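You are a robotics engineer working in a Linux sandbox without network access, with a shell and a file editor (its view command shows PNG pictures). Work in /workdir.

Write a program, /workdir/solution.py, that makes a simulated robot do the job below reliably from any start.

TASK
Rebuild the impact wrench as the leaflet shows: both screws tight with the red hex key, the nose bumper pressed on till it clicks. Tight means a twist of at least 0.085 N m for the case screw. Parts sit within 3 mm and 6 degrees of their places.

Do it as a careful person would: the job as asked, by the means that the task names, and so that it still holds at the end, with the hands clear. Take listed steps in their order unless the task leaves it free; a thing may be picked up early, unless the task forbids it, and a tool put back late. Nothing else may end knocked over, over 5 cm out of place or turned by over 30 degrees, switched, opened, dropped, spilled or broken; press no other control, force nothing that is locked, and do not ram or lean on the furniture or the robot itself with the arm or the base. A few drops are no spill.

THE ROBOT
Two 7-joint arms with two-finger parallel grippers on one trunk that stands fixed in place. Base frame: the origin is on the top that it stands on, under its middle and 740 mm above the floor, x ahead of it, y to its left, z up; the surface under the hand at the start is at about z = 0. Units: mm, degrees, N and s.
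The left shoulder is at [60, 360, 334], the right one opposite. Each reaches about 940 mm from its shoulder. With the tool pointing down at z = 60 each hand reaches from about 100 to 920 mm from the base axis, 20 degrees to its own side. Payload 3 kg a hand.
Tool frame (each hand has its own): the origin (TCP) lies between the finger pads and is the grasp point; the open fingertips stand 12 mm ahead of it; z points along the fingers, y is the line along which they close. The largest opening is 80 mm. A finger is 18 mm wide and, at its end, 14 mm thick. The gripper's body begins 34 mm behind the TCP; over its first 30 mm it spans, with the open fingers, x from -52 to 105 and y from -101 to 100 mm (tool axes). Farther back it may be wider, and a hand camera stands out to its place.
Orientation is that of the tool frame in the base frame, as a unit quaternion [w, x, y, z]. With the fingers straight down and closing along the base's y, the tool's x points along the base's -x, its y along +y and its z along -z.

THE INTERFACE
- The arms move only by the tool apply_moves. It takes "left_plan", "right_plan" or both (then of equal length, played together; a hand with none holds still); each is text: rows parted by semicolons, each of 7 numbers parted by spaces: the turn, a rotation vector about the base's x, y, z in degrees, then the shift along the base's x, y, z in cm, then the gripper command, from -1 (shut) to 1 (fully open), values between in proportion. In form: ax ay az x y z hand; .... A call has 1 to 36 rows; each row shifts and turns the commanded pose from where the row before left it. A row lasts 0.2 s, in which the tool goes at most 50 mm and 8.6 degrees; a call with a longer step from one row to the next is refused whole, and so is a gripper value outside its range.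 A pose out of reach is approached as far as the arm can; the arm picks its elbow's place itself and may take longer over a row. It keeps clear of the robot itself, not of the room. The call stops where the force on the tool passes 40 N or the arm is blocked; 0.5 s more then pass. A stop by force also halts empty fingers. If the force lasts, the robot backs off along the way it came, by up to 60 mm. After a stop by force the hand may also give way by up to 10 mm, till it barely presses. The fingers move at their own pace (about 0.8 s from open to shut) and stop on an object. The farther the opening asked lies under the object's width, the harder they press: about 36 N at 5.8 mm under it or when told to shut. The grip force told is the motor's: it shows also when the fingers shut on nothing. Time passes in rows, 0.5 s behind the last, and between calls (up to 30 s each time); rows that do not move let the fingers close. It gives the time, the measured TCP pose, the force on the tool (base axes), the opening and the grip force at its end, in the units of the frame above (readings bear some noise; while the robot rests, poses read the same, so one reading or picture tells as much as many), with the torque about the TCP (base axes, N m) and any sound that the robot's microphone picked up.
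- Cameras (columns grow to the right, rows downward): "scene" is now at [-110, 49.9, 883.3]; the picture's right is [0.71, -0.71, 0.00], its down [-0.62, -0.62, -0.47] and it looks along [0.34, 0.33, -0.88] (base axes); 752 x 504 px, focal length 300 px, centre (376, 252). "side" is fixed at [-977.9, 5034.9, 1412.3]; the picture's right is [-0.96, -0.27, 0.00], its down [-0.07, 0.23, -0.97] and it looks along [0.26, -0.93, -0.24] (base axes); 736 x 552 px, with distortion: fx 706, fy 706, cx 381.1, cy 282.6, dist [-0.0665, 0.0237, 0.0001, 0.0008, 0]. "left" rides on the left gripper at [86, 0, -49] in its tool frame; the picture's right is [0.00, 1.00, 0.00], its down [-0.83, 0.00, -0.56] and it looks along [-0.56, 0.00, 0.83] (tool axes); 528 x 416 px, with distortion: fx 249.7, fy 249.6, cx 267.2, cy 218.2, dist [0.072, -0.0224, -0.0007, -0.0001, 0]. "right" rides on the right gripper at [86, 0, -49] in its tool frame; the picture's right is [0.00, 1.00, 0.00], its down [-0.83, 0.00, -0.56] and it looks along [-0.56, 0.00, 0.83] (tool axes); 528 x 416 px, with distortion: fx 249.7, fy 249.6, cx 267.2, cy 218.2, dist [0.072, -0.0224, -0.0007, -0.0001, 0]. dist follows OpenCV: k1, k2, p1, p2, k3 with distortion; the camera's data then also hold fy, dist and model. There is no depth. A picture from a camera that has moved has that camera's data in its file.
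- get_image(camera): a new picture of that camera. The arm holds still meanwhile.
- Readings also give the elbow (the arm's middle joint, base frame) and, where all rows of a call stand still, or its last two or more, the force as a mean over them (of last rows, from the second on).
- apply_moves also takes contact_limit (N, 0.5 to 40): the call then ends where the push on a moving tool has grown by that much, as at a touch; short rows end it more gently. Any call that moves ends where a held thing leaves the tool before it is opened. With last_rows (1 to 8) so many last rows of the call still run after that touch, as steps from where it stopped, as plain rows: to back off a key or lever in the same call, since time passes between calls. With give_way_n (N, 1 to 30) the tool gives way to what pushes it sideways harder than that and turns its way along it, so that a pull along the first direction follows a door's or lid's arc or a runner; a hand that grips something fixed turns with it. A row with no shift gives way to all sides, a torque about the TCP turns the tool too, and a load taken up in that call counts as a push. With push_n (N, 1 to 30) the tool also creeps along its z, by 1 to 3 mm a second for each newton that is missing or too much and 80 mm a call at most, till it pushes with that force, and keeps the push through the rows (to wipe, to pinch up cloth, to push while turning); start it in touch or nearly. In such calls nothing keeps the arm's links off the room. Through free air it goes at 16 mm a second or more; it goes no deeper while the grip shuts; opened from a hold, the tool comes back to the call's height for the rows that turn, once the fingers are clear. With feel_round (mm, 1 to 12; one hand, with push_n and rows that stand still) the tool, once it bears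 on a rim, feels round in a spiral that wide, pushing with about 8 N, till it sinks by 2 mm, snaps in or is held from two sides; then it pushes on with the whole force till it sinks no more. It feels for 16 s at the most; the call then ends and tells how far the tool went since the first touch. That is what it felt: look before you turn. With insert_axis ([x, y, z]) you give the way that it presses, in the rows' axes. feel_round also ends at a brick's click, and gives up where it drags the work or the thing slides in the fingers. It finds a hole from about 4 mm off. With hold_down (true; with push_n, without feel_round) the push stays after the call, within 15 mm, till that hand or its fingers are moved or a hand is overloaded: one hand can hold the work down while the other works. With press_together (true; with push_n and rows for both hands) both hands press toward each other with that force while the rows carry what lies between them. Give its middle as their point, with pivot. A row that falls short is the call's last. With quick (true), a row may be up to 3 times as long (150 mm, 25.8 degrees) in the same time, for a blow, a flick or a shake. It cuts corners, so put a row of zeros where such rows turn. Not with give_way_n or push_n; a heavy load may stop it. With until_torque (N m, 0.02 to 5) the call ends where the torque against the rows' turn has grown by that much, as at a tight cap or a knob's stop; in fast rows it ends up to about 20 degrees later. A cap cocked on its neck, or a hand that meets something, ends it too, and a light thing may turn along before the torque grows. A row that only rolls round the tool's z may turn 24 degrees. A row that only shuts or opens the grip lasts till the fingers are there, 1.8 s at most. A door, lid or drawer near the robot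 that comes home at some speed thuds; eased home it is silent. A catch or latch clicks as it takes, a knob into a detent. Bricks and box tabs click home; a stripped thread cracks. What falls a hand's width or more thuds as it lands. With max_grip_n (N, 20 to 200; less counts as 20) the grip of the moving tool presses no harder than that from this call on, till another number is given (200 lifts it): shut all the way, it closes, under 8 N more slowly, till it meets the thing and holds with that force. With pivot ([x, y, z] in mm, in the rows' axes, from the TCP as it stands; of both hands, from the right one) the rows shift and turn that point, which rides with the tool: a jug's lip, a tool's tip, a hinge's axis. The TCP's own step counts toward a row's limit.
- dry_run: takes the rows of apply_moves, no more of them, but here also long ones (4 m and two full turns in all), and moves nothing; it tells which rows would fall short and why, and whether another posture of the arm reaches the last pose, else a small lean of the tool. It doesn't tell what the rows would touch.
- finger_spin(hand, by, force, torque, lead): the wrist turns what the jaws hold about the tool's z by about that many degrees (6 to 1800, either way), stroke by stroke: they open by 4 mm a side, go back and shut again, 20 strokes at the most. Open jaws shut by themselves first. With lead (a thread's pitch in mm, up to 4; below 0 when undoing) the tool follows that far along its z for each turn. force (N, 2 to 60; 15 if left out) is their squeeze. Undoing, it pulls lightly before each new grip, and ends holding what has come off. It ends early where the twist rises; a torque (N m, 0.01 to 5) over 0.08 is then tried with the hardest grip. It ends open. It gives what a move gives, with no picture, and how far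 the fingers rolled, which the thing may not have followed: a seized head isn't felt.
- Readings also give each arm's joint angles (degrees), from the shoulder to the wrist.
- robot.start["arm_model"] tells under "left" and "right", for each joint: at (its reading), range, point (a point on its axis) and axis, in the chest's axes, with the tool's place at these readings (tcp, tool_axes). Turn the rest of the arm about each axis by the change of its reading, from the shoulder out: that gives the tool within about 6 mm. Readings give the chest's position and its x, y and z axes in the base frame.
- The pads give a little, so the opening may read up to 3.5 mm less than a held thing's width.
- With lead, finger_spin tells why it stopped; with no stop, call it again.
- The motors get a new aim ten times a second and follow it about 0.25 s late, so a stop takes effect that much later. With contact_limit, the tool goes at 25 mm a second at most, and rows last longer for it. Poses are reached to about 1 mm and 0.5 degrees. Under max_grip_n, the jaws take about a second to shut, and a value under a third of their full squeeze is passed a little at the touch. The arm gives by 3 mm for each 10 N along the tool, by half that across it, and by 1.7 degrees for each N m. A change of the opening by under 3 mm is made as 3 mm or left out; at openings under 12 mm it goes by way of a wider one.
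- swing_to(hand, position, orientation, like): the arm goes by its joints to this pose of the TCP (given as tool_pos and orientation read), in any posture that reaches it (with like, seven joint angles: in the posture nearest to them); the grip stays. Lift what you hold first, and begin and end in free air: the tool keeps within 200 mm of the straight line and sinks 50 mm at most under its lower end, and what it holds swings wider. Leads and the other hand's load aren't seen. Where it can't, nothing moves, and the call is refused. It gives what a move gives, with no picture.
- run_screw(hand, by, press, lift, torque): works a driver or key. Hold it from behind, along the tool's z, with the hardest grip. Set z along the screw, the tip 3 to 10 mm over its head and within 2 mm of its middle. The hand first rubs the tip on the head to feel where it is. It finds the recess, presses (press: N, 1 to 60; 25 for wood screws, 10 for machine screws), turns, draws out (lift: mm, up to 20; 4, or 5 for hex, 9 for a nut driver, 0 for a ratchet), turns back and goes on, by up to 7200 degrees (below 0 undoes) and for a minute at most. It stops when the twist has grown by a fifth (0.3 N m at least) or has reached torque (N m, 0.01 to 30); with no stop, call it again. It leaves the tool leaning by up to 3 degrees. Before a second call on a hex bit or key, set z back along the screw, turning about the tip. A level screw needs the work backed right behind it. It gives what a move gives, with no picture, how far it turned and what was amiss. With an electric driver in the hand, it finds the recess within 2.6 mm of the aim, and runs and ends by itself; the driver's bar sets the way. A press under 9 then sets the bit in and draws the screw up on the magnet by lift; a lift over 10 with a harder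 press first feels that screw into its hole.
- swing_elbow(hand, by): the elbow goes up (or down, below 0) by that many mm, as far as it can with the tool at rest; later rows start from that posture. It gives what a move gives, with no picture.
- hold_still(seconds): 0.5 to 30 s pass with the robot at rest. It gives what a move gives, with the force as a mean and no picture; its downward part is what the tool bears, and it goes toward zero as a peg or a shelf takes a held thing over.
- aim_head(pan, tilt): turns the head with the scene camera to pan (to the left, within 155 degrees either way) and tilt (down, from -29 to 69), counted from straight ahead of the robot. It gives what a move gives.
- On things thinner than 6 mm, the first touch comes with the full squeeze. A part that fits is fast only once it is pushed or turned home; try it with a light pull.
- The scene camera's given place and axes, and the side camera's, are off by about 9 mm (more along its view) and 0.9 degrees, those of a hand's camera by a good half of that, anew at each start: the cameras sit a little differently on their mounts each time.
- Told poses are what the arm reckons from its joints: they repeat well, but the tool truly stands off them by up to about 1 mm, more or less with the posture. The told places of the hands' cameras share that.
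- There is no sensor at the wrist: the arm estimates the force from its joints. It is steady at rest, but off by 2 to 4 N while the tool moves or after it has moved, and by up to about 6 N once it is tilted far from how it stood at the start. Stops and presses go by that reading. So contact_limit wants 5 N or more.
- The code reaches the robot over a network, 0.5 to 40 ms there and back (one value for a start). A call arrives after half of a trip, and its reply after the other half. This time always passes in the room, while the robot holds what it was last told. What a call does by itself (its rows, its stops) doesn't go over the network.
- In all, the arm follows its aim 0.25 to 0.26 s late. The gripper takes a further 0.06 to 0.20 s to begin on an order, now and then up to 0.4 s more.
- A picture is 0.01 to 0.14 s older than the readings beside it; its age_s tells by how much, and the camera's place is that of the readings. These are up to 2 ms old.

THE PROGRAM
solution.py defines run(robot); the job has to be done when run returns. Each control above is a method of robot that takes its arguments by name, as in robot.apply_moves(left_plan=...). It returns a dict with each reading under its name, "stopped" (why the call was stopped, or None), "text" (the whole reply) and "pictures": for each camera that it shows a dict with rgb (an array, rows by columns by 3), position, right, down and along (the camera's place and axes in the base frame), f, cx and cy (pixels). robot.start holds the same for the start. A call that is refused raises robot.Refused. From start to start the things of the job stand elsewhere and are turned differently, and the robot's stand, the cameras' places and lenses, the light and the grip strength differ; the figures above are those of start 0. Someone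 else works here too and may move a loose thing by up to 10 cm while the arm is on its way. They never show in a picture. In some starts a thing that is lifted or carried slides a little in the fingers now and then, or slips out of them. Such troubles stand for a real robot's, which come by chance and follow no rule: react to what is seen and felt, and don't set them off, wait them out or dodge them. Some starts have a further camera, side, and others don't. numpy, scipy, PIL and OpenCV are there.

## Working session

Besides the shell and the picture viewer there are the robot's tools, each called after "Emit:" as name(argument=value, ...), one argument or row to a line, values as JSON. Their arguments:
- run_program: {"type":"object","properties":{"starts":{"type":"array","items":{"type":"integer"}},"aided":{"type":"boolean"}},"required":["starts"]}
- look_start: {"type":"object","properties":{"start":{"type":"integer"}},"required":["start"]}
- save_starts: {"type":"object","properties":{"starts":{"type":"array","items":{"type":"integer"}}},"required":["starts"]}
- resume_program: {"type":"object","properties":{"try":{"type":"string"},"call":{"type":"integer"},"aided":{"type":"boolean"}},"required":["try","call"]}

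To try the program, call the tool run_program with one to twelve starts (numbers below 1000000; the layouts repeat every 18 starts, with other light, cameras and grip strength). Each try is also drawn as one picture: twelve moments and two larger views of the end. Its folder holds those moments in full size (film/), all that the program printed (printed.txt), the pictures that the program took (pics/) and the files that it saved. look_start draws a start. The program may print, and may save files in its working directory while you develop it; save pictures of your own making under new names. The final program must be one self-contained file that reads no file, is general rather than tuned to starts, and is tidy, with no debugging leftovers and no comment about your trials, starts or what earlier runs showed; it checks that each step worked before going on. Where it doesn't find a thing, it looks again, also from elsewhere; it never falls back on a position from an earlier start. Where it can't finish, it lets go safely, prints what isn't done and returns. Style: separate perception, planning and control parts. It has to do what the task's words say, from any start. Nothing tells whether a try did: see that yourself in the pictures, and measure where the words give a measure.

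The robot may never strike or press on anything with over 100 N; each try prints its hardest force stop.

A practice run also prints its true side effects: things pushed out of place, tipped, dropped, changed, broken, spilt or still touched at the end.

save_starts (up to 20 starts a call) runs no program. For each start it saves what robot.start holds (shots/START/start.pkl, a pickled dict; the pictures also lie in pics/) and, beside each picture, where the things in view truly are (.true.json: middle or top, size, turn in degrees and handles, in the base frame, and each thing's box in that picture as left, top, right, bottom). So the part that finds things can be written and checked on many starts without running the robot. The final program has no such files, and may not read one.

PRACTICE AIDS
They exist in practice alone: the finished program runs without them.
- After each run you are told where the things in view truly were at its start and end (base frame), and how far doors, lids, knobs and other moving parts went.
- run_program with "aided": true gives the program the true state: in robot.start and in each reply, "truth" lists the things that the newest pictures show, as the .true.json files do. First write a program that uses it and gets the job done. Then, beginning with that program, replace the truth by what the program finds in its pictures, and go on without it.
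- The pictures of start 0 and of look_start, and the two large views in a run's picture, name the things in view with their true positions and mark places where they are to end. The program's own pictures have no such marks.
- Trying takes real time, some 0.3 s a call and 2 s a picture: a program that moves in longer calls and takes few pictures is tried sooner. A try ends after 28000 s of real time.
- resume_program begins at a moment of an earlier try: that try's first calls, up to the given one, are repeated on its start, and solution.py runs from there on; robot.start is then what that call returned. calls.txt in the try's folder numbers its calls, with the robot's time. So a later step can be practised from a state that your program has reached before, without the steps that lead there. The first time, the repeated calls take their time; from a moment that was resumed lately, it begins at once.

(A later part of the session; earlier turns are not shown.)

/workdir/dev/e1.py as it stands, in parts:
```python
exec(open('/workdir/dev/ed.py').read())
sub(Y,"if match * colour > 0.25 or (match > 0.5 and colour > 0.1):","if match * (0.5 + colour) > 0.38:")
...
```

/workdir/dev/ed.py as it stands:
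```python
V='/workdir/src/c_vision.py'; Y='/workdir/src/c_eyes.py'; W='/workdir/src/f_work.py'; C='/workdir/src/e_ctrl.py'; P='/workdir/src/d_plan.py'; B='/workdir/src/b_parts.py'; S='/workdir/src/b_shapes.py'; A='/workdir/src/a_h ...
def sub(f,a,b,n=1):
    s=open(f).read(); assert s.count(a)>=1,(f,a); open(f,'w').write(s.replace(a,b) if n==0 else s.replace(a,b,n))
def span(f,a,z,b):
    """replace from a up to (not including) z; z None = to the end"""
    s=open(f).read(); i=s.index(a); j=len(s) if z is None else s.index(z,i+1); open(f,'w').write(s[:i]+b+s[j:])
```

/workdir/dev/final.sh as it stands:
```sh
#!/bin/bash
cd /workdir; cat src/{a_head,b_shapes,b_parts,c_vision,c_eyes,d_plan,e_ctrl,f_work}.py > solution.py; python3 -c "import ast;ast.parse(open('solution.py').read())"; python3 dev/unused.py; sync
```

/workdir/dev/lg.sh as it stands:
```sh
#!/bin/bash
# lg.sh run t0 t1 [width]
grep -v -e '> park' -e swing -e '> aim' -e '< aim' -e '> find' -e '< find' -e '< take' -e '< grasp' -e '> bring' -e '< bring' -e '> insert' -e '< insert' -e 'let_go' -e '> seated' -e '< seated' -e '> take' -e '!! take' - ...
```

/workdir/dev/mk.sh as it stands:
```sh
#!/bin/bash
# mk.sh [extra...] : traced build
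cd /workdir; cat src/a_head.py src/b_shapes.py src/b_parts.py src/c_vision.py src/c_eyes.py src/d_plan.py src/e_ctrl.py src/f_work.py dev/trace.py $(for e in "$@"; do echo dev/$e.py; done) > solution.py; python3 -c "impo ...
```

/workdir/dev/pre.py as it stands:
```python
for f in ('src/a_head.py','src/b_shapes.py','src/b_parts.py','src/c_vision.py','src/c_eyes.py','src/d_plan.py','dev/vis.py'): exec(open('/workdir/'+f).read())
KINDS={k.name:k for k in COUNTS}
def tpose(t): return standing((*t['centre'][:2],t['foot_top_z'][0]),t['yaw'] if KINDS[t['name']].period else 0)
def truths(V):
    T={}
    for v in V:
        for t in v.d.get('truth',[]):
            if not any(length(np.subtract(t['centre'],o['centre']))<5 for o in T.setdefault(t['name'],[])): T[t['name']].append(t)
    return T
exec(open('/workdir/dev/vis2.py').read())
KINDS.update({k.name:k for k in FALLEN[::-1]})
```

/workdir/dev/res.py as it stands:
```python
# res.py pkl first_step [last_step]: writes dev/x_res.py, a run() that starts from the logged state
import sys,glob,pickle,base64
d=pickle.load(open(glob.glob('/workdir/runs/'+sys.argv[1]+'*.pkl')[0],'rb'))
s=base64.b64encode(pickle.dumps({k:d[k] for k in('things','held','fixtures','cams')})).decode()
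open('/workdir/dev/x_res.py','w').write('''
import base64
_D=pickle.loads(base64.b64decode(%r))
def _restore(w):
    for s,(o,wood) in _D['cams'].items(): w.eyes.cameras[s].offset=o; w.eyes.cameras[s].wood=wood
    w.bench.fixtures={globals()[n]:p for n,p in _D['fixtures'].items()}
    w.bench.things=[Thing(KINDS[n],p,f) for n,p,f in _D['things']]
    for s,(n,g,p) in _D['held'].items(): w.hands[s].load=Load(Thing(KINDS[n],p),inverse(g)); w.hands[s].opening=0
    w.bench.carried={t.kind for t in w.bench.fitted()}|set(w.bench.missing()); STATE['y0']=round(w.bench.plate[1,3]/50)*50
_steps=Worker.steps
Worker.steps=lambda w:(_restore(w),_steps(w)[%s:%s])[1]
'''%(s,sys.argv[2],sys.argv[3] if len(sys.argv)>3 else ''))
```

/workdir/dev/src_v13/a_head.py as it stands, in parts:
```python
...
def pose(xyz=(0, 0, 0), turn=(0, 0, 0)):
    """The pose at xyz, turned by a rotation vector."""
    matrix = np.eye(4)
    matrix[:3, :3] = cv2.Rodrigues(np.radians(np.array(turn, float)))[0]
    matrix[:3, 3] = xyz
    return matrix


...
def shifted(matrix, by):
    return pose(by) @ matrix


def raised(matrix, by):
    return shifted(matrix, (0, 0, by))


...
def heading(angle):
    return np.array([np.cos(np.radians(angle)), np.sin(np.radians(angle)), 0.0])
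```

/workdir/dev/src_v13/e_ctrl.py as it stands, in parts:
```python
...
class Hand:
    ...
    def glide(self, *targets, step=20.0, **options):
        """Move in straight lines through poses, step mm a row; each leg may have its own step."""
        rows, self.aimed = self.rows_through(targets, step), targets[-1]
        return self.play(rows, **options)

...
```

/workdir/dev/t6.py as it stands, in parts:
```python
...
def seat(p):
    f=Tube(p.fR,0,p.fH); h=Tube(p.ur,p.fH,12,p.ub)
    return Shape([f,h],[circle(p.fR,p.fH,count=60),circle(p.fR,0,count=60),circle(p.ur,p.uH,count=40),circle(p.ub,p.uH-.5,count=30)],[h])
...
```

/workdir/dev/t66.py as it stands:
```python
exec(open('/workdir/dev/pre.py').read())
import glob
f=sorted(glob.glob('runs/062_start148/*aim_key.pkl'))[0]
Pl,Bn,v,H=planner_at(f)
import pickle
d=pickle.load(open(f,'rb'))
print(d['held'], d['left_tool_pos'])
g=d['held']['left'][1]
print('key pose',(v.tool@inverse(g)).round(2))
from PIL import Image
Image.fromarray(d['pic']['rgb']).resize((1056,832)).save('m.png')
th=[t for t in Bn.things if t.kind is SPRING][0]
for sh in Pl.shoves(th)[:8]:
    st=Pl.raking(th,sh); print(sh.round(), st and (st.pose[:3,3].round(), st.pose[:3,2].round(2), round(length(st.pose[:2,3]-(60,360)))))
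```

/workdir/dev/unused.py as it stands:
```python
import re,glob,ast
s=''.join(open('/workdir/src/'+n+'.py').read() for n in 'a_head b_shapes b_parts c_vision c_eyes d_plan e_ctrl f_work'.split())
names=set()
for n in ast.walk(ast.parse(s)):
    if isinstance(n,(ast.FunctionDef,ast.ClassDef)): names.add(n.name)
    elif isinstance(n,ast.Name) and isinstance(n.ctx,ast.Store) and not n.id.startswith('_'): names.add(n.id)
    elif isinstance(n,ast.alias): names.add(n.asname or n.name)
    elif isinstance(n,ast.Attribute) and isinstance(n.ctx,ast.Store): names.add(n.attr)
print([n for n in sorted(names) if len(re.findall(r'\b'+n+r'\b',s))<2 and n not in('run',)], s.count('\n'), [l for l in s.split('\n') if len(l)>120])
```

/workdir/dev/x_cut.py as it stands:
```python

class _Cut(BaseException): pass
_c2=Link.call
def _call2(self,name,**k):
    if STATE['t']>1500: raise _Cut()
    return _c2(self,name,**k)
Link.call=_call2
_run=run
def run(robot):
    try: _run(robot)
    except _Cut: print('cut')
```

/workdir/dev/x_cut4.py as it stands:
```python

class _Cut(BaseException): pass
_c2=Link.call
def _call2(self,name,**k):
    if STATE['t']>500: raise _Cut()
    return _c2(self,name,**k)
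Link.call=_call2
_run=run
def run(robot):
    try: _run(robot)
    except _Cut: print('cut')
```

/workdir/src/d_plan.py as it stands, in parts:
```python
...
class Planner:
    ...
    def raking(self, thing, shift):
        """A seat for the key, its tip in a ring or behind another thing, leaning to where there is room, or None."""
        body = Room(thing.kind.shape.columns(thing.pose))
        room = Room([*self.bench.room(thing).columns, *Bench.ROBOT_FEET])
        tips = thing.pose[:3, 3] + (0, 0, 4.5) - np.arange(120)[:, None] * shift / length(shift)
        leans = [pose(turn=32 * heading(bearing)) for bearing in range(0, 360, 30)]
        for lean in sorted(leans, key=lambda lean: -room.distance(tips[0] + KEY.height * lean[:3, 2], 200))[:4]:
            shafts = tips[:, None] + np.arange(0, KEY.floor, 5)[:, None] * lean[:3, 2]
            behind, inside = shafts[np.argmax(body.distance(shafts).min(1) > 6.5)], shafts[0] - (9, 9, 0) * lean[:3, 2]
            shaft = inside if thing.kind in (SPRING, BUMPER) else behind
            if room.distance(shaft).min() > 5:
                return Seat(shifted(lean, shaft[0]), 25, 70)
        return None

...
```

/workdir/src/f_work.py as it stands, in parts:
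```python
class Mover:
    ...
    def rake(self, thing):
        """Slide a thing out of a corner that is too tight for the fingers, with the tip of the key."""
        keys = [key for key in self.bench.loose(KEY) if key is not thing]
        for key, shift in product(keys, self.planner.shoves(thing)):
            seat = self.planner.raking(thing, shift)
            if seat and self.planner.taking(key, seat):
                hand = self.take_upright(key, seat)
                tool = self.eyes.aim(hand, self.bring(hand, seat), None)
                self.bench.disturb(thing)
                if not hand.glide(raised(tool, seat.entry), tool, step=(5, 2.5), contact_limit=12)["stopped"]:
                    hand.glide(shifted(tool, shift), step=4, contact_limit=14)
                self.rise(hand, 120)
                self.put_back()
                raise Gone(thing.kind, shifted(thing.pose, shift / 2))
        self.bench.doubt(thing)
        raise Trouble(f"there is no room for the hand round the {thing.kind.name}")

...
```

```bash
cd /workdir; grep -v -e "measure" runs/063_start148/log.txt | awk '$1<=410' | cut -c1-330 | sed 's/  */ /g'
```

```text
 0.0 > fit hammer spring seat<0.0 0.0 20.0 y-0.0 t0.0>
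 0.0 > take_upright spring<156.1 340.6 -0.0 y0.0 t0.0> seat<285.1 99.8 90.0 y0.1 t0.0>
 0.0 > take spring<156.1 340.6 -0.0 y0.0 t0.0> seat<285.1 99.8 90.0 y0.1 t0.0>
 0.0 > make_room spring<156.1 340.6 -0.0 y0.0 t0.0> seat<285.1 99.8 90.0 y0.1 t0.0> []
 0.0 > shove spring<156.1 340.6 -0.0 y0.0 t0.0>
 0.0 > rake spring<156.1 340.6 -0.0 y0.0 t0.0>
 0.0 > take_upright key<223.7 -210.4 4.0 y-0.1 t0.0> seat<151.3 340.6 4.5 y-0.0 t32.0>
 0.0 > take key<223.7 -210.4 4.0 y-0.1 t0.0> seat<151.3 340.6 4.5 y-0.0 t32.0>
 0.0 > grasp key<223.7 -210.4 4.0 y-0.1 t0.0> Reach(left <223.7 -210.4 114.0 y-0.1 t0.0> hover72 c52 q[ 74. 18. 0. 117. -0. 45. 74.])
 362.7 #1 swing l <223.3 -210.9 186.0 y-0.0 t0.3> F [-1.6 0.1 0.4] gap 79.5 dq3 
 364.2 #2 apply l <224.2 -210.8 185.7 y-0.1 t0.1> F [-2.1 0.1 -0.1] gap 31.0 
 364.2 > find left key<223.7 -210.4 4.0 y-0.1 t0.0>
 364.2 < find True
 365.7 #4 apply l <223.7 -210.5 161.0 y-0.1 t0.1> F [-0.3 0.8 1.3] gap 31.0 
 365.7 > find left key<224.0 -210.6 4.0 y-0.4 t0.0>
 365.7 < find True
 368.3 #7 apply l <223.3 -210.2 114.1 y-0.5 t0.1> F [-0.9 0.1 0. ] gap 31.0 {'contact_limit': 8} 
 369.4 #8 apply l <223.3 -210.2 114.1 y-0.5 t0.2> F [-0.8 0. 0. ] gap 15.0 
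 370.9 #9 apply l <223.4 -210.2 161.7 y-0.5 t0.3> F [-1. 0.6 -1.5] gap 15.0 
 372.2 #11 apply l <223.1 -210.5 230.8 y-0.5 t0.1> F [ 0.2 1. -0.2] gap 15.0 
 372.2 < grasp True
 372.2 < take left
 372.2 < take_upright left
 372.2 > bring left seat<151.3 340.6 4.5 y-0.0 t32.0>
 372.2 WAY 1 [-12. -94. -75. 55. -45. 53. -81.]
 372.2 LEVEL None 1 dq94
 374.6 #12 swing l <391.9 212.2 331.3 y-12.1 t11.0> F [ 1. -0.5 -1.2] gap 15.0 dq4 
 376.6 #13 swing l <211.9 341.6 191.4 y-55.8 t30.9> F [6.4 2.5 3.8] gap 15.0 dq4 
 376.6 #14 dry left hand would fall short: row 2, 3 (row 2: the arm would meet the robot's body; short by 25.0 mm and 0.0 degrees; another posture of the arm reaches the last pose)
 376.6 WAY 2 [ 7. -18. -9. -3. -7. 14. -108.]
 376.6 LEVEL None 2 dq108
 379.5 #15 swing l <593.0 471.9 511.0 y-50.6 t20.1> F [-2.5 0.1 -0.6] gap 15.0 dq1 
 382.7 #16 swing l <212.5 339.7 190.2 y179.6 t31.3> F [4.6 0.8 1.1] gap 15.0 dq4 
 382.7 #17 dry left hand would fall short: row 2, 3 (row 2: the arm would meet the robot's body; short by 19.0 mm and 0.0 degrees; no clear posture reaches the last pose from here; it does with the tool turned by [0.0, -15.0, 0.0] degrees about the base axes)
 382.7 WAY 3 [-181. 179. 180. 0. 1. -1. -31.]
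 382.7 LEVEL None 3 dq181
 388.6 #18 swing l <216.0 510.8 402.3 y137.5 t88.9> F [-4.1 1.4 -2.7] gap 15.0 dq0 
 392.2 #19 swing l <310.3 419.3 300.3 y111.5 t74.6> F [-2.5 2.2 -4.8] gap 15.0 dq1 
 393.7 #20 swing l <280.4 366.1 238.2 y129.5 t64.1> F [-3. 0.7 -2.8] gap 15.0 dq2 
 395.2 #21 swing l <310.8 329.1 335.7 y151.4 t37.0> F [-1. 0.7 -2.3] gap 15.0 dq2 
 396.6 #22 swing l <210.7 339.8 189.5 y153.9 t31.5> F [0.9 1.1 0.3] gap 15.0 dq1 
 396.6 #23 dry left hand would fall short: row 2, 3 (row 2: the arm would meet the robot's body; short by 31.0 mm and 0.0 degrees; another posture of the arm reaches the last pose)
 396.6 WAY 2 [ -4. -13. 3. 2. 3. -10. 52.]
 396.6 LEVEL None 2 dq52
 397.8 #24 swing l <214.8 274.5 207.3 y147.0 t41.1> F [-0.4 2. -0.5] gap 15.0 dq0 
 397.8 #25 swing_to REFUSED swing_to was refused: it found no way there; nothing moved
 399.2 #26 swing l <215.8 306.7 192.3 y177.4 t34.9> F [-1.1 1.2 -0.8] gap 15.0 dq1 
 400.5 #27 swing l <210.9 340.6 177.4 y-154.0 t31.6> F [ 0.1 0.9 -1. ] gap 15.0 dq2 
 400.5 #28 dry left hand would fall short: row 1, 2 (row 1: the arm would meet the robot's body; short by 40.0 mm and 0.0 degrees; another posture of the arm reaches the last pose)
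 400.5 WAY 2 [ 4. 14. -15. -1. -14. 10. -81.]
 400.5 LEVEL None 2 dq81
 402.5 #29 swing l <212.8 299.4 247.1 y172.3 t47.7> F [-2.5 1.7 -0.8] gap 15.0 dq1 
 402.5 #30 swing_to REFUSED swing_to was refused: it found no way there; nothing moved
 403.7 #31 swing l <209.7 318.1 190.0 y147.6 t39.0> F [-1.1 1.9 0.5] gap 15.0 dq7 
 403.7 #32 swing_to REFUSED swing_to was refused: it found no way there; nothing moved
 403.7 !! bring Trouble('could not bring the red hex key to its place')
 403.7 !! rake Trouble('could not bring the red hex key to its place')
 403.7 !! shove Trouble('could not bring the red hex key to its place')
 403.7 !! make_room Trouble('could not bring the red hex key to its place')
 403.7 !! take Trouble('could not bring the red hex key to its place')
 403.7 !! take_upright Trouble('could not bring the red hex key to its place')
 403.7 !! fit Trouble('could not bring the red hex key to its place')
 403.7 > put left seat<224.5 -211.5 4.0 y-0.3 t0.0>
 403.7 > insert left seat<224.5 -211.5 4.0 y-0.3 t0.0>
 403.7 > bring left seat<224.5 -211.5 4.0 y-0.3 t0.0>
 403.7 WAY 6 [193. -68. -99. -53. 42. -53. 241.]
 403.7 LEVEL None 6 dq241
 408.7 #33 swing l <332.7 377.5 191.6 y-170.9 t54.5> F [-0.2 2.3 0. ] gap 15.0 dq1 
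```

```bash
cd /workdir && python3 - <<'EOF'
exec(open('dev/ed.py').read())
sub(P,"pose(turn=32 * heading(bearing))","pose(turn=43 * heading(bearing))")
sub(P,"(9, 9, 0) * lean","(8, 8, 0) * lean")
sub(W,'''                if not hand.glide(raised(tool, seat.entry), tool, step=(5, 2.5), contact_limit=12)["stopped"]:
                    hand.glide(shifted(tool, shift), step=4, contact_limit=14)
''','''                hand.glide(raised(tool, seat.entry), tool, step=(5, 2.5), contact_limit=9)
                hand.glide(shifted(hand.pose, shift), step=4, contact_limit=12)
''')
EOF
python3 dev/t66.py | tail -3; sed 's/1500/470/' dev/x_cut.py > dev/x_cut4.py && bash dev/mk.sh x_res x_cut4
```

```text
[60.  0.  0.] (array([151., 341.,   4.]), array([ 0.68, -0.  ,  0.73]), 93)
[ 30. -52.   0.] (array([151., 341.,   4.]), array([ 0.68, -0.  ,  0.73]), 93)
[120.   0.   0.] (array([151., 341.,   4.]), array([ 0.68, -0.  ,  0.73]), 93)
```

Emit:
resume_program(
  try="061_start148",
  call=239,
)

```text
start 148: the program ran to its end; ended at 471 s after 71 calls; force stops 0; side effects: wrench key is still touched; picture: runs/064_start148/film.png
truly, at the start (base frame, mm): planet gear middle [342.0, -67.0, 5.0], turned -78.0 degrees; planet gear middle [267.0, 423.0, 5.0], turned 43.0 degrees; planet gear middle [375.0, 253.0, 5.0], turned -38.0 degrees; ring gear spindle middle [180.0, 171.0, 34.0], turned 32.0 degrees; spring seat middle [395.0, 355.0, 6.0], turned 111.0 degrees; hammer spring middle [207.0, 336.0, 11.0], turned 138.0 degrees; striking hammer middle [295.0, 260.0, 13.0], turned -58.0 degrees; square drive anvil middle [457.0, 284.0, 25.0], turned 91.0 degrees; thrust washer middle [290.0, -25.0, 14.0], turned -90.0 degrees; hammer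 case middle [404.0, -173.0, 46.0], turned -146.0 degrees; case screw middle [225.0, -85.0, 40.0], turned -90.0 degrees; nose bumper middle [416.0, -25.0, 6.0], turned -149.0 degrees; leaflet middle [609.0, 131.0, 133.0], turned -89.0 degrees; red hex key middle [225.0, -210.0, 62.0], turned 0.0 degrees
truly, at the end (base frame, mm): ring gear spindle middle [285.0, 99.0, 104.0], turned -73.0 degrees; spring seat middle [285.0, 100.0, 93.0], turned 52.0 degrees; hammer spring middle [157.0, 338.0, 11.0], turned 23.0 degrees; striking hammer middle [295.0, 260.0, 13.0], turned -58.0 degrees; square drive anvil middle [457.0, 284.0, 25.0], turned 91.0 degrees; thrust washer middle [290.0, -25.0, 14.0], turned -90.0 degrees; hammer case middle [404.0, -173.0, 46.0], turned -146.0 degrees; case screw middle [225.0, -85.0, 40.0], turned -90.0 degrees; nose bumper middle [416.0, -25.0, 6.0], turned -149.0 degrees; red hex key middle [301.0, 401.0, 129.0], turned 37.0 degrees; leaflet middle [609.0, 131.0, 133.0], turned -89.0 degrees; pump strainer middle [340.0, -1170.0, 26.0], turned -90.0 degrees
t405 #34 Gone the hammer spring does not stay where it is meant to be
cut
```

```bash
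cd /workdir; grep -v -e "measure" runs/064_start148/log.txt | awk '$1>=370' | cut -c1-250 | sed 's/  */ /g' | head -40;  grep -v -e "measure" runs/064_start148/log.txt | awk '$1>=440' | cut -c1-250 | sed 's/  */ /g' | head -40
```

```text
 370.9 #9 apply l <224.5 -209.9 160.9 y-0.5 t0.1> F [-1.2 1.4 -1. ] gap 15.0 
 372.2 #11 apply l <223.8 -209.7 230.0 y-0.5 t0.1> F [-0.1 1.7 0. ] gap 15.0 
 372.2 < grasp True
 372.2 < take left
 372.2 < take_upright left
 372.2 > bring left seat<150.7 340.6 4.5 y-0.0 t43.0>
 372.2 WAY 2 [-68. -36. -3. 52. 4. 27. -42.]
 372.2 LEVEL None 2 dq68
 373.3 #12 swing l <224.4 -209.0 281.1 y-0.5 t0.1> F [-2.5 -0.1 0.2] gap 15.0 dq0 
 375.7 #13 swing l <360.5 113.4 222.0 y12.7 t21.5> F [-0.5 1.9 -0.2] gap 15.0 dq1 
 377.4 #14 swing l <228.4 340.4 177.7 y23.3 t42.2> F [ 4.1 1.8 -0.8] gap 15.0 dq1 
 377.4 < bring <150.7 340.6 4.5 y22.9 t43.0>
 377.4 > aim left <150.7 340.6 4.5 y22.9 t43.0> None
 377.4 grip m0.71 [-0.1 -0.2 -0.1 0.4 -3.4 0.2] 
 377.4 < aim <226.1 341.0 84.7 y22.8 t46.2>
 378.8 #17 apply l <229.2 340.3 169.1 y23.1 t42.8> F [-0.7 2.2 -1.5] gap 15.0 {'contact_limit': 9} stopped in row 4 (left hand): TOUCH
 386.2 #18 apply l <334.6 399.7 168.3 y23.1 t42.8> F [-2. 1. -1.] gap 15.0 {'contact_limit': 12} 
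 387.1 #20 apply l <334.2 399.7 205.3 y23.0 t42.8> F [-1.3 0.8 -3.3] gap 15.0 
 387.1 > put left seat<224.5 -211.5 4.0 y-0.4 t0.0>
 387.1 > insert left seat<224.5 -211.5 4.0 y-0.4 t0.0>
 387.1 > bring left seat<224.5 -211.5 4.0 y-0.4 t0.0>
 387.1 WAY 2 [ 72. 24. 7. -32. 7. -33. 44.]
 387.1 LEVEL None 2 dq72
 388.1 #21 swing l <334.2 399.8 256.1 y23.1 t42.8> F [-3. 1.3 -0.9] gap 15.0 dq0 
 389.8 #22 swing l <424.7 116.1 230.0 y12.2 t22.2> F [-2.5 0.8 0.3] gap 15.0 dq7 
 392.5 #23 swing l <225.3 -211.1 211.8 y-0.1 t3.7> F [ 0.6 2. -0.7] gap 15.0 dq1 
 392.5 < bring <224.5 -211.5 4.0 y-0.4 t0.0>
 392.5 > aim left <224.5 -211.5 4.0 y-0.4 t0.0> [shape <224.5 -211.5 -0.0 y-0.2 t0.0>]
 392.5 grip m0.65 [-0.2 -0. -0. -0.1 -0.7 -0.1] 
 392.5 < aim <225.1 -211.1 114.1 y-0.3 t4.2>
 394.3 #26 apply l <225.6 -211.0 160.0 y-0.2 t4.3> F [ 0.1 0.7 -0.2] gap 15.0 
 394.3 > aim left <224.5 -211.5 4.0 y-0.4 t0.0> [shape <224.5 -211.5 -0.0 y-0.2 t0.0>]
 394.3 grip m0.66 [-0.1 -0. -0.1 -0.2 -0.6 -0.2] 
 394.3 < aim <225.3 -210.8 114.0 y-0.2 t4.1>
 395.1 #28 apply l <225.8 -211.0 158.7 y-0.1 t4.3> F [ 0.7 0.4 -0.4] gap 15.0 
 401.2 #29 apply l <225.8 -211.1 114.2 y-0.2 t4.0> F [0.1 1.7 0.9] gap 15.0 {'contact_limit': 6} stopped in row 27 (left hand): TOUCH
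 401.2 < insert <225.4 -211.9 4.0 y-0.2 t0.0>
 401.2 > let_go left <225.4 -211.9 4.0 y-0.2 t0.0>
 402.7 #30 apply l <225.8 -211.1 114.1 y-0.2 t4.0> F [0.2 1.5 0.5] gap 23.0 
 404.3 #31 apply l <225.6 -210.7 128.9 y-0.2 t4.0> F [ 0.8 1.3 -0.2] gap 23.0 
 441.1 #51 swing l <127.6 900.7 591.1 y17.2 t20.6> F [-0.8 0.5 1.1] gap 23.0 dq1 
 444.1 #52 swing l <602.9 371.8 597.4 y-80.5 t10.8> F [ 1.7 0.5 -1.2] gap 23.0 dq0 
 446.2 #53 swing l <224.7 -206.8 365.2 y179.3 t0.3> F [-0.3 1.3 1. ] gap 23.0 dq2 
 448.2 #54 swing l <225.9 -207.5 186.3 y179.3 t0.1> F [0.8 1.8 0.4] gap 23.0 dq3 
 449.4 #55 apply l <225.9 -207.5 186.2 y179.3 t0.1> F [0.9 1.8 0.4] gap 31.0 
 449.4 > find left key<226.4 -207.6 4.0 y-0.7 t0.0>
 449.4 < find True
 451.0 #57 apply l <228.4 -206.8 161.3 y179.8 t0.2> F [ 0.4 -0.7 1.2] gap 31.0 
 451.0 > find left key<227.7 -206.7 4.0 y-0.4 t0.0>
 451.0 < find True
 453.6 #60 apply l <228.2 -206.8 114.4 y179.7 t0.2> F [-2. -0.1 0.9] gap 31.0 {'contact_limit': 8} 
 454.9 #61 apply l <227.8 -208.0 114.6 y179.2 t0.5> F [-2.1 -2.4 0.2] gap 15.0 
 456.4 #62 apply l <228.3 -206.4 160.6 y179.2 t0.1> F [-1. 1.2 -1.1] gap 15.0 
 457.7 #64 apply l <228.1 -206.5 230.8 y179.2 t0.1> F [-1.2 1.3 -1.4] gap 15.0 
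 457.7 < grasp True
 457.7 < take left
 457.7 < take_upright left
 457.7 > bring left seat<151.7 340.4 4.5 y-0.0 t43.0>
 457.7 WAY 2 [-63. -36. -7. 51. 5. 28. -42.]
 457.7 LEVEL None 2 dq63
 458.9 #65 swing l <227.4 -206.5 281.1 y179.3 t0.0> F [-1.1 0.3 0. ] gap 15.0 dq1 
 461.2 #66 swing l <362.3 117.7 221.6 y-167.0 t21.4> F [-1.3 1.4 0.1] gap 15.0 dq0 
 462.7 #67 swing l <229.2 340.7 178.4 y-156.2 t41.8> F [ 4.6 0.2 -1. ] gap 15.0 dq1 
 462.7 < bring <151.7 340.4 4.5 y22.9 t43.0>
 462.7 > aim left <151.7 340.4 4.5 y22.9 t43.0> None
 462.7 grip m0.66 [ 0.2 -0.6 -0.6 -0.6 0.5 -0.4] 
 462.7 < aim <226.7 340.7 85.0 y-157.5 t43.6>
 464.2 #70 apply l <230.2 340.5 168.8 y-156.4 t42.1> F [-0.6 1.4 -1.1] gap 15.0 {'contact_limit': 9} stopped in row 4 (left hand): TOUCH
 470.7 #71 apply l <335.9 401.3 168.6 y-156.4 t42.1> F [-1.8 1.4 -1.4] gap 15.0 {'contact_limit': 12} 
```

```bash
cd /workdir && python3 - <<'EOF'
exec(open('dev/ed.py').read())
sub(W,'''                hand.glide(raised(tool, seat.entry), tool, step=(5, 2.5), contact_limit=9)
                hand.glide(shifted(hand.pose, shift), step=4, contact_limit=12)
''','''                hand.glide(raised(tool, seat.entry), step=8)
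                hand.glide(tool, step=2.5, contact_limit=12)
                hand.glide(shifted(hand.pose, shift), step=4, contact_limit=15)
''')
EOF
sed 's/1500/480/' dev/x_cut.py > dev/x_cut4.py && bash dev/mk.sh x_res x_cut4
```

```text
(no output)
```

Emit:
resume_program(
  try="061_start148",
  call=239,
)

```text
start 148: the program ran to its end; ended at 478 s after 77 calls; force stops 0; side effects: none; picture: runs/065_start148/film.png
truly, at the start (base frame, mm): planet gear middle [342.0, -67.0, 5.0], turned -78.0 degrees; planet gear middle [267.0, 423.0, 5.0], turned 43.0 degrees; planet gear middle [375.0, 253.0, 5.0], turned -38.0 degrees; ring gear spindle middle [180.0, 171.0, 34.0], turned 32.0 degrees; spring seat middle [395.0, 355.0, 6.0], turned 111.0 degrees; hammer spring middle [207.0, 336.0, 11.0], turned 138.0 degrees; striking hammer middle [295.0, 260.0, 13.0], turned -58.0 degrees; square drive anvil middle [457.0, 284.0, 25.0], turned 91.0 degrees; thrust washer middle [290.0, -25.0, 14.0], turned -90.0 degrees; hammer case middle [404.0, -173.0, 46.0], turned -146.0 degrees; case screw middle [225.0, -85.0, 40.0], turned -90.0 degrees; nose bumper middle [416.0, -25.0, 6.0], turned -149.0 degrees; leaflet middle [609.0, 131.0, 133.0], turned -89.0 degrees; red hex key middle [225.0, -210.0, 62.0], turned 0.0 degrees
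truly, at the end (base frame, mm): ring gear spindle middle [285.0, 99.0, 104.0], turned -73.0 degrees; spring seat middle [284.0, 98.0, 93.0], turned 51.0 degrees; hammer spring middle [284.0, 98.0, 101.0], turned -43.0 degrees; striking hammer middle [295.0, 260.0, 13.0], turned -58.0 degrees; square drive anvil middle [457.0, 284.0, 25.0], turned 91.0 degrees; thrust washer middle [290.0, -25.0, 14.0], turned -90.0 degrees; hammer case middle [404.0, -173.0, 46.0], turned -146.0 degrees; case screw middle [225.0, -85.0, 40.0], turned -90.0 degrees; case screw middle [225.0, -135.0, 40.0], turned -90.0 degrees; nose bumper middle [416.0, -25.0, 6.0], turned -149.0 degrees; red hex key middle [227.0, -210.0, 62.0], turned 0.0 degrees; leaflet middle [609.0, 131.0, 133.0], turned -89.0 degrees
t408 #35 Gone the hammer spring does not stay where it is meant to be
```

```bash
cd /workdir && rm -rf dev/src_v14 && cp -r src dev/src_v14; wc -l runs/058_start135/calls.txt; tail -1 runs/058_start135/log.txt | cut -c1-100; head -5 runs/058_start135/log.txt | cut -c1-150; grep -n "#" runs/058_start135/log.txt | tail -1 | cut -c1-100; grep -n "Worker.steps=lambda" runs/058_start135/solution.py; bash dev/lg.sh 058 0 9999 170 | head -60; sed -n 240,256p runs/055_start135/calls.txt
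```

```text
355 runs/058_start135/calls.txt
 545.8  #102 apply l <284.9 -102.0 342.1 y-92.4 t0.2> F [ 0.2  2.  -0.7] gap 26.7   
   0.0  > fit square drive anvil seat<0.0 0.0 20.0 y-0.0 t0.0>
   0.0    > seated right square drive anvil <285.3 -100.4 131.0 y86.7 t0.0>
 361.7      measure square drive anvil m0.00 [ 0.  0.  0.  0.  0. -8.] 
 367.6    #2 swing r <252.7 -119.1 282.8 y29.7 t4.1> F [1.8 0.7 0.3] gap 79.6  dq2 
 367.6    > seated right square drive anvil <285.3 -100.4 131.0 y86.7 t0.0>
149: 545.8  #102 apply l <284.9 -102.0 342.1 y-92.4 t0.2> F [ 0.2  2.  -0.7] gap 26.7   
2733:Worker.steps=lambda w:(_restore(w),_steps(w)[8:9])[1]
0 > fit square drive anvil seat<0 0 20 y0 t0>
361 M square drive anvil m0.00 [0 0 0 0 0 -8.] 
367 M square drive anvil m0.22 [-3.1 -2.2 -0.2 0.7 0.6 -10 ] 
372 M square drive anvil m0.17 [2.3 2.4 -0.4 0.2 0.3 7.4] 
372 > search
383 #10 l <436.7 378.3 251.2 y-30.1 t34.4> F [1.7 1.3 0.4] gap 80 
410 LEADS [<128.9 302.2 0 y66.9 t0>]
410 LEADS [<127.9 304.6 0 y80.3 t0>]
410 LEADS [<180.8 -75.1 0 y96.1 t0>]
410 LEADS [<116.8 266.8 0 y-136.9 t0>]
410 LEADS [<133.9 282.9 0 y24.3 t0> <198.7 -100.8 0 y-6.4 t0>]
410 STOCK + anvil<116.4 272.7 0 y-155.6 t0> 
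410 > make_room anvil<116.4 272.7 0 y-155.6 t0> seat<285.3 -100.4 131 y86.7 t0> []
410 > shove anvil<116.4 272.7 0 y-155.6 t0>
447 #34 r <176.1 209.2 123.5 y120 t26.9> F [0.8 -1.4 1.4] gap 34.4 
452 #36 r <148.3 256.3 16.1 y120 t27> F [0.6 -0.4 1.2] gap 34.4 {cl: 8} 
454 #37 r <148.2 256.3 16 y120.1 t27.1> F [0.3 -0.5 1.1] gap 7.6 
459 #38 r <245.6 186.9 15.7 y120 t27> F [-0.2 -0.1 0 ] gap 7.6 {cl: 12} 
461 #39 r <245.6 186.9 15.6 y120 t27> F [0.3 -0.2 -0.2] gap 34.6 
463 #40 r <261.2 160.2 77.8 y120 t26.9> F [1 -1.1 1.2] gap 34.6 
463 !! shove Gone('the fallen square drive anvil does not stay where it is meant to be')
463 !! make_room Gone('the fallen square drive anvil does not stay where it is meant to be')
465 #42 r <261.3 160.1 142.2 y120 t27> F [-0.1 -1.1 0.4] gap 34.6 
465 > search <214 202.8 0 y-155.6 t0>
470 #45 r <251 225.2 250.8 y30.1 t34.3> F [2.4 -0.9 0.7] gap 80 
470 LEADS [<214 200.4 0 y-149.6 t0>]
475 STOCK + anvil<213.4 200.8 0 y-149.3 t0> 
475 > fit square drive anvil seat<0 0 20 y0 t0>
475 > grasp anvil<213.4 200.8 0 y-149.3 t0> Reach(right <210.4 198.9 14.1 y30.7 t8> hover119 c45 q[77 19 -1 128 -12 28 56.])
481 #50 r <195.8 190.8 132.4 y30.6 t8.1> F [1 0.8 0.1] gap 34.6 
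481 M fixture m0.61 [-0.5 -1.1 0 0 0 0.2] <213 199.6 0 y-149.1 t0>
483 #52 r <205.2 194.9 53.2 y31.2 t8> F [1.1 1.2 0.6] gap 34.6 
483 M fixture m0.46 [0.8 0 0 0 0 -0.3] <213.8 199.7 0 y-149.4 t0>
486 #55 r <210.5 198.2 14 y30.6 t7.9> F [0.1 0.1 0.5] gap 34.6 {cl: 8} 
487 #56 r <210.5 198.2 14.1 y30.6 t7.9> F [0.1 0.1 0.9] gap 18.1 
488 #57 r <210.5 197.7 19.1 y30.6 t7.9> F [1.4 0.2 -1.6] gap 18.1 
490 #59 r <210.7 197.3 134.1 y30.6 t7.9> F [1.3 0.6 -0.5] gap 18.1 
490 > stand_up right
490 WAY 3 [-19 28 1 -46 24 88 -43.]
490 LEVEL None 3 dq88
496 #63 r <286.4 86.3 58 y44.7 t65.9> F [2.9 -2.1 0.3] gap 18.1 
499 #64 r <286 85.8 32.2 y44.9 t65.9> F [3.3 -1.1 0.2] gap 18.1 {cl: 8} 
499 < stand_up <277.1 76.9 0 y0 t0>
500 #65 r <286 85.8 32.2 y44.9 t65.9> F [3.2 -1 1.4] gap 26 
501 #66 r <285.9 85.9 47.1 y44.8 t65.9> F [3.9 -0.4 -0.1] gap 26 
502 #68 r <286.3 85.2 137.4 y44.9 t65.9> F [3.7 -0.7 0.4] gap 26 
502 > search <277.1 76.9 0 y0 t0>
515 STOCK + anvil<289.9 89.8 0 y53.2 t0> 
515 > fit square drive anvil seat<0 0 20 y0 t0>
515 > grasp anvil<289.9 89.8 0 y53.2 t0> Reach(left <289.9 89.8 26 y-126.8 t0> hover106 c25 q[54 -8 -5 164 -2 23 -76.])
521 #77 l <290.2 89.6 131.7 y-126.8 t0.1> F [0.8 2.2 -0.5] gap 34.4 
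521 M square drive anvil m0.50 [0.9 0.6 0 0 0 -6.6] 
525 #79 l <290.2 90.8 73.7 y-133.3 t0.1> F [-0.2 1.3 -1.7] gap 34.4 
525 M square drive anvil m0.71 [-1.5 -1.4 0 0 0 6.4] 
527 #82 l <289.9 88.5 26.1 y-127.2 t0.3> F [-0.2 2 -1.3] gap 34.4 {cl: 8} 
528 #83 l <289.9 88.4 26 y-127.2 t0.3> F [0 1.5 -0.7] gap 18.9 
529 #84 l <289.7 88.5 31.4 y-127.2 t0.3> F [0.4 1.2 -2.5] gap 18.9 
531 #86 l <289.6 88.9 146 y-127.2 t0.4> F [2.1 0.6 -2.9] gap 18.7 
531 WAY 2 [17 17 -2 -30 4 12 45.]
531 LEVEL 4 2 dq45
240 348.2 s get_image
241 348.2 s dry_run
242 350.8 s apply_moves
243 352.1 s apply_moves
244 352.8 s apply_moves
245 352.8 s dry_run
246 353.9 s apply_moves
247 355.2 s apply_moves
248 355.2 s dry_run
249 356.2 s apply_moves
250 357.3 s swing_to
251 360.4 s swing_to
252 361.7 s apply_moves
253 361.7 s get_image
254 364.8 s get_image
255 370.6 s swing_to
256 370.6 s get_image
```

```bash
cd /workdir && python3 dev/res.py 055_start135/0253 8 9 && sed 's/1500/600/' dev/x_cut.py > dev/x_cut4.py && bash dev/mk.sh x_res x_cut4 && tail -12 solution.py
```

```text
Worker.steps=lambda w:(_restore(w),_steps(w)[8:9])[1]

class _Cut(BaseException): pass
_c2=Link.call
def _call2(self,name,**k):
    if STATE['t']>600: raise _Cut()
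    return _c2(self,name,**k)
Link.call=_call2
_run=run
def run(robot):
    try: _run(robot)
    except _Cut: print('cut')
```

Emit:
resume_program(
  try="055_start135",
  call=253,
)

```text
start 135: the program ran to its end; ended at 548 s after 101 calls; force stops 0; side effects: none; picture: runs/066_start135/film.png
truly, at the start (base frame, mm): planet gear middle [403.0, 47.0, 5.0], turned -4.0 degrees; planet gear middle [372.0, 221.0, 5.0], turned -35.0 degrees; planet gear middle [491.0, 53.0, 5.0], turned 37.0 degrees; ring gear spindle middle [149.0, -251.0, 34.0], turned -38.0 degrees; spring seat middle [166.0, 53.0, 6.0], turned 146.0 degrees; hammer spring middle [83.0, 73.0, 11.0], turned -110.0 degrees; striking hammer middle [262.0, 212.0, 13.0], turned -115.0 degrees; square drive anvil middle [158.0, 281.0, 25.0], turned 173.0 degrees; thrust washer middle [290.0, -225.0, 14.0], turned -90.0 degrees; hammer case middle [166.0, -116.0, 46.0], turned -122.0 degrees; case screw middle [225.0, -285.0, 40.0], turned -90.0 degrees; case screw middle [225.0, -335.0, 40.0], turned -90.0 degrees; nose bumper middle [412.0, -257.0, 6.0], turned 42.0 degrees; leaflet middle [663.0, -81.0, 133.0], turned -95.0 degrees; red hex key middle [225.0, -410.0, 62.0], turned 0.0 degrees
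truly, at the end (base frame, mm): ring gear spindle middle [285.0, -100.0, 104.0], turned -148.0 degrees; spring seat middle [284.0, -100.0, 92.0], turned -110.0 degrees; striking hammer middle [285.0, -101.0, 125.0], turned -94.0 degrees; square drive anvil middle [285.0, -101.0, 155.0], turned -92.0 degrees; thrust washer middle [290.0, -225.0, 14.0], turned -90.0 degrees; hammer case middle [166.0, -116.0, 46.0], turned -122.0 degrees; case screw middle [225.0, -285.0, 40.0], turned -90.0 degrees; case screw middle [225.0, -335.0, 40.0], turned -90.0 degrees; nose bumper middle [412.0, -257.0, 6.0], turned 42.0 degrees; red hex key middle [225.0, -410.0, 62.0], turned 0.0 degrees
t470 #41 Gone the fallen square drive anvil does not stay where it is meant to be
t506 #67 Gone the fallen square drive anvil does not stay where it is meant to be
```

```bash
cd /workdir && sed 's/1500/3000/' dev/x_cut.py > dev/x_cut4.py && bash dev/final.sh && bash dev/mk.sh x_cut4
```

```text
['__post_init__'] 2652 []
```

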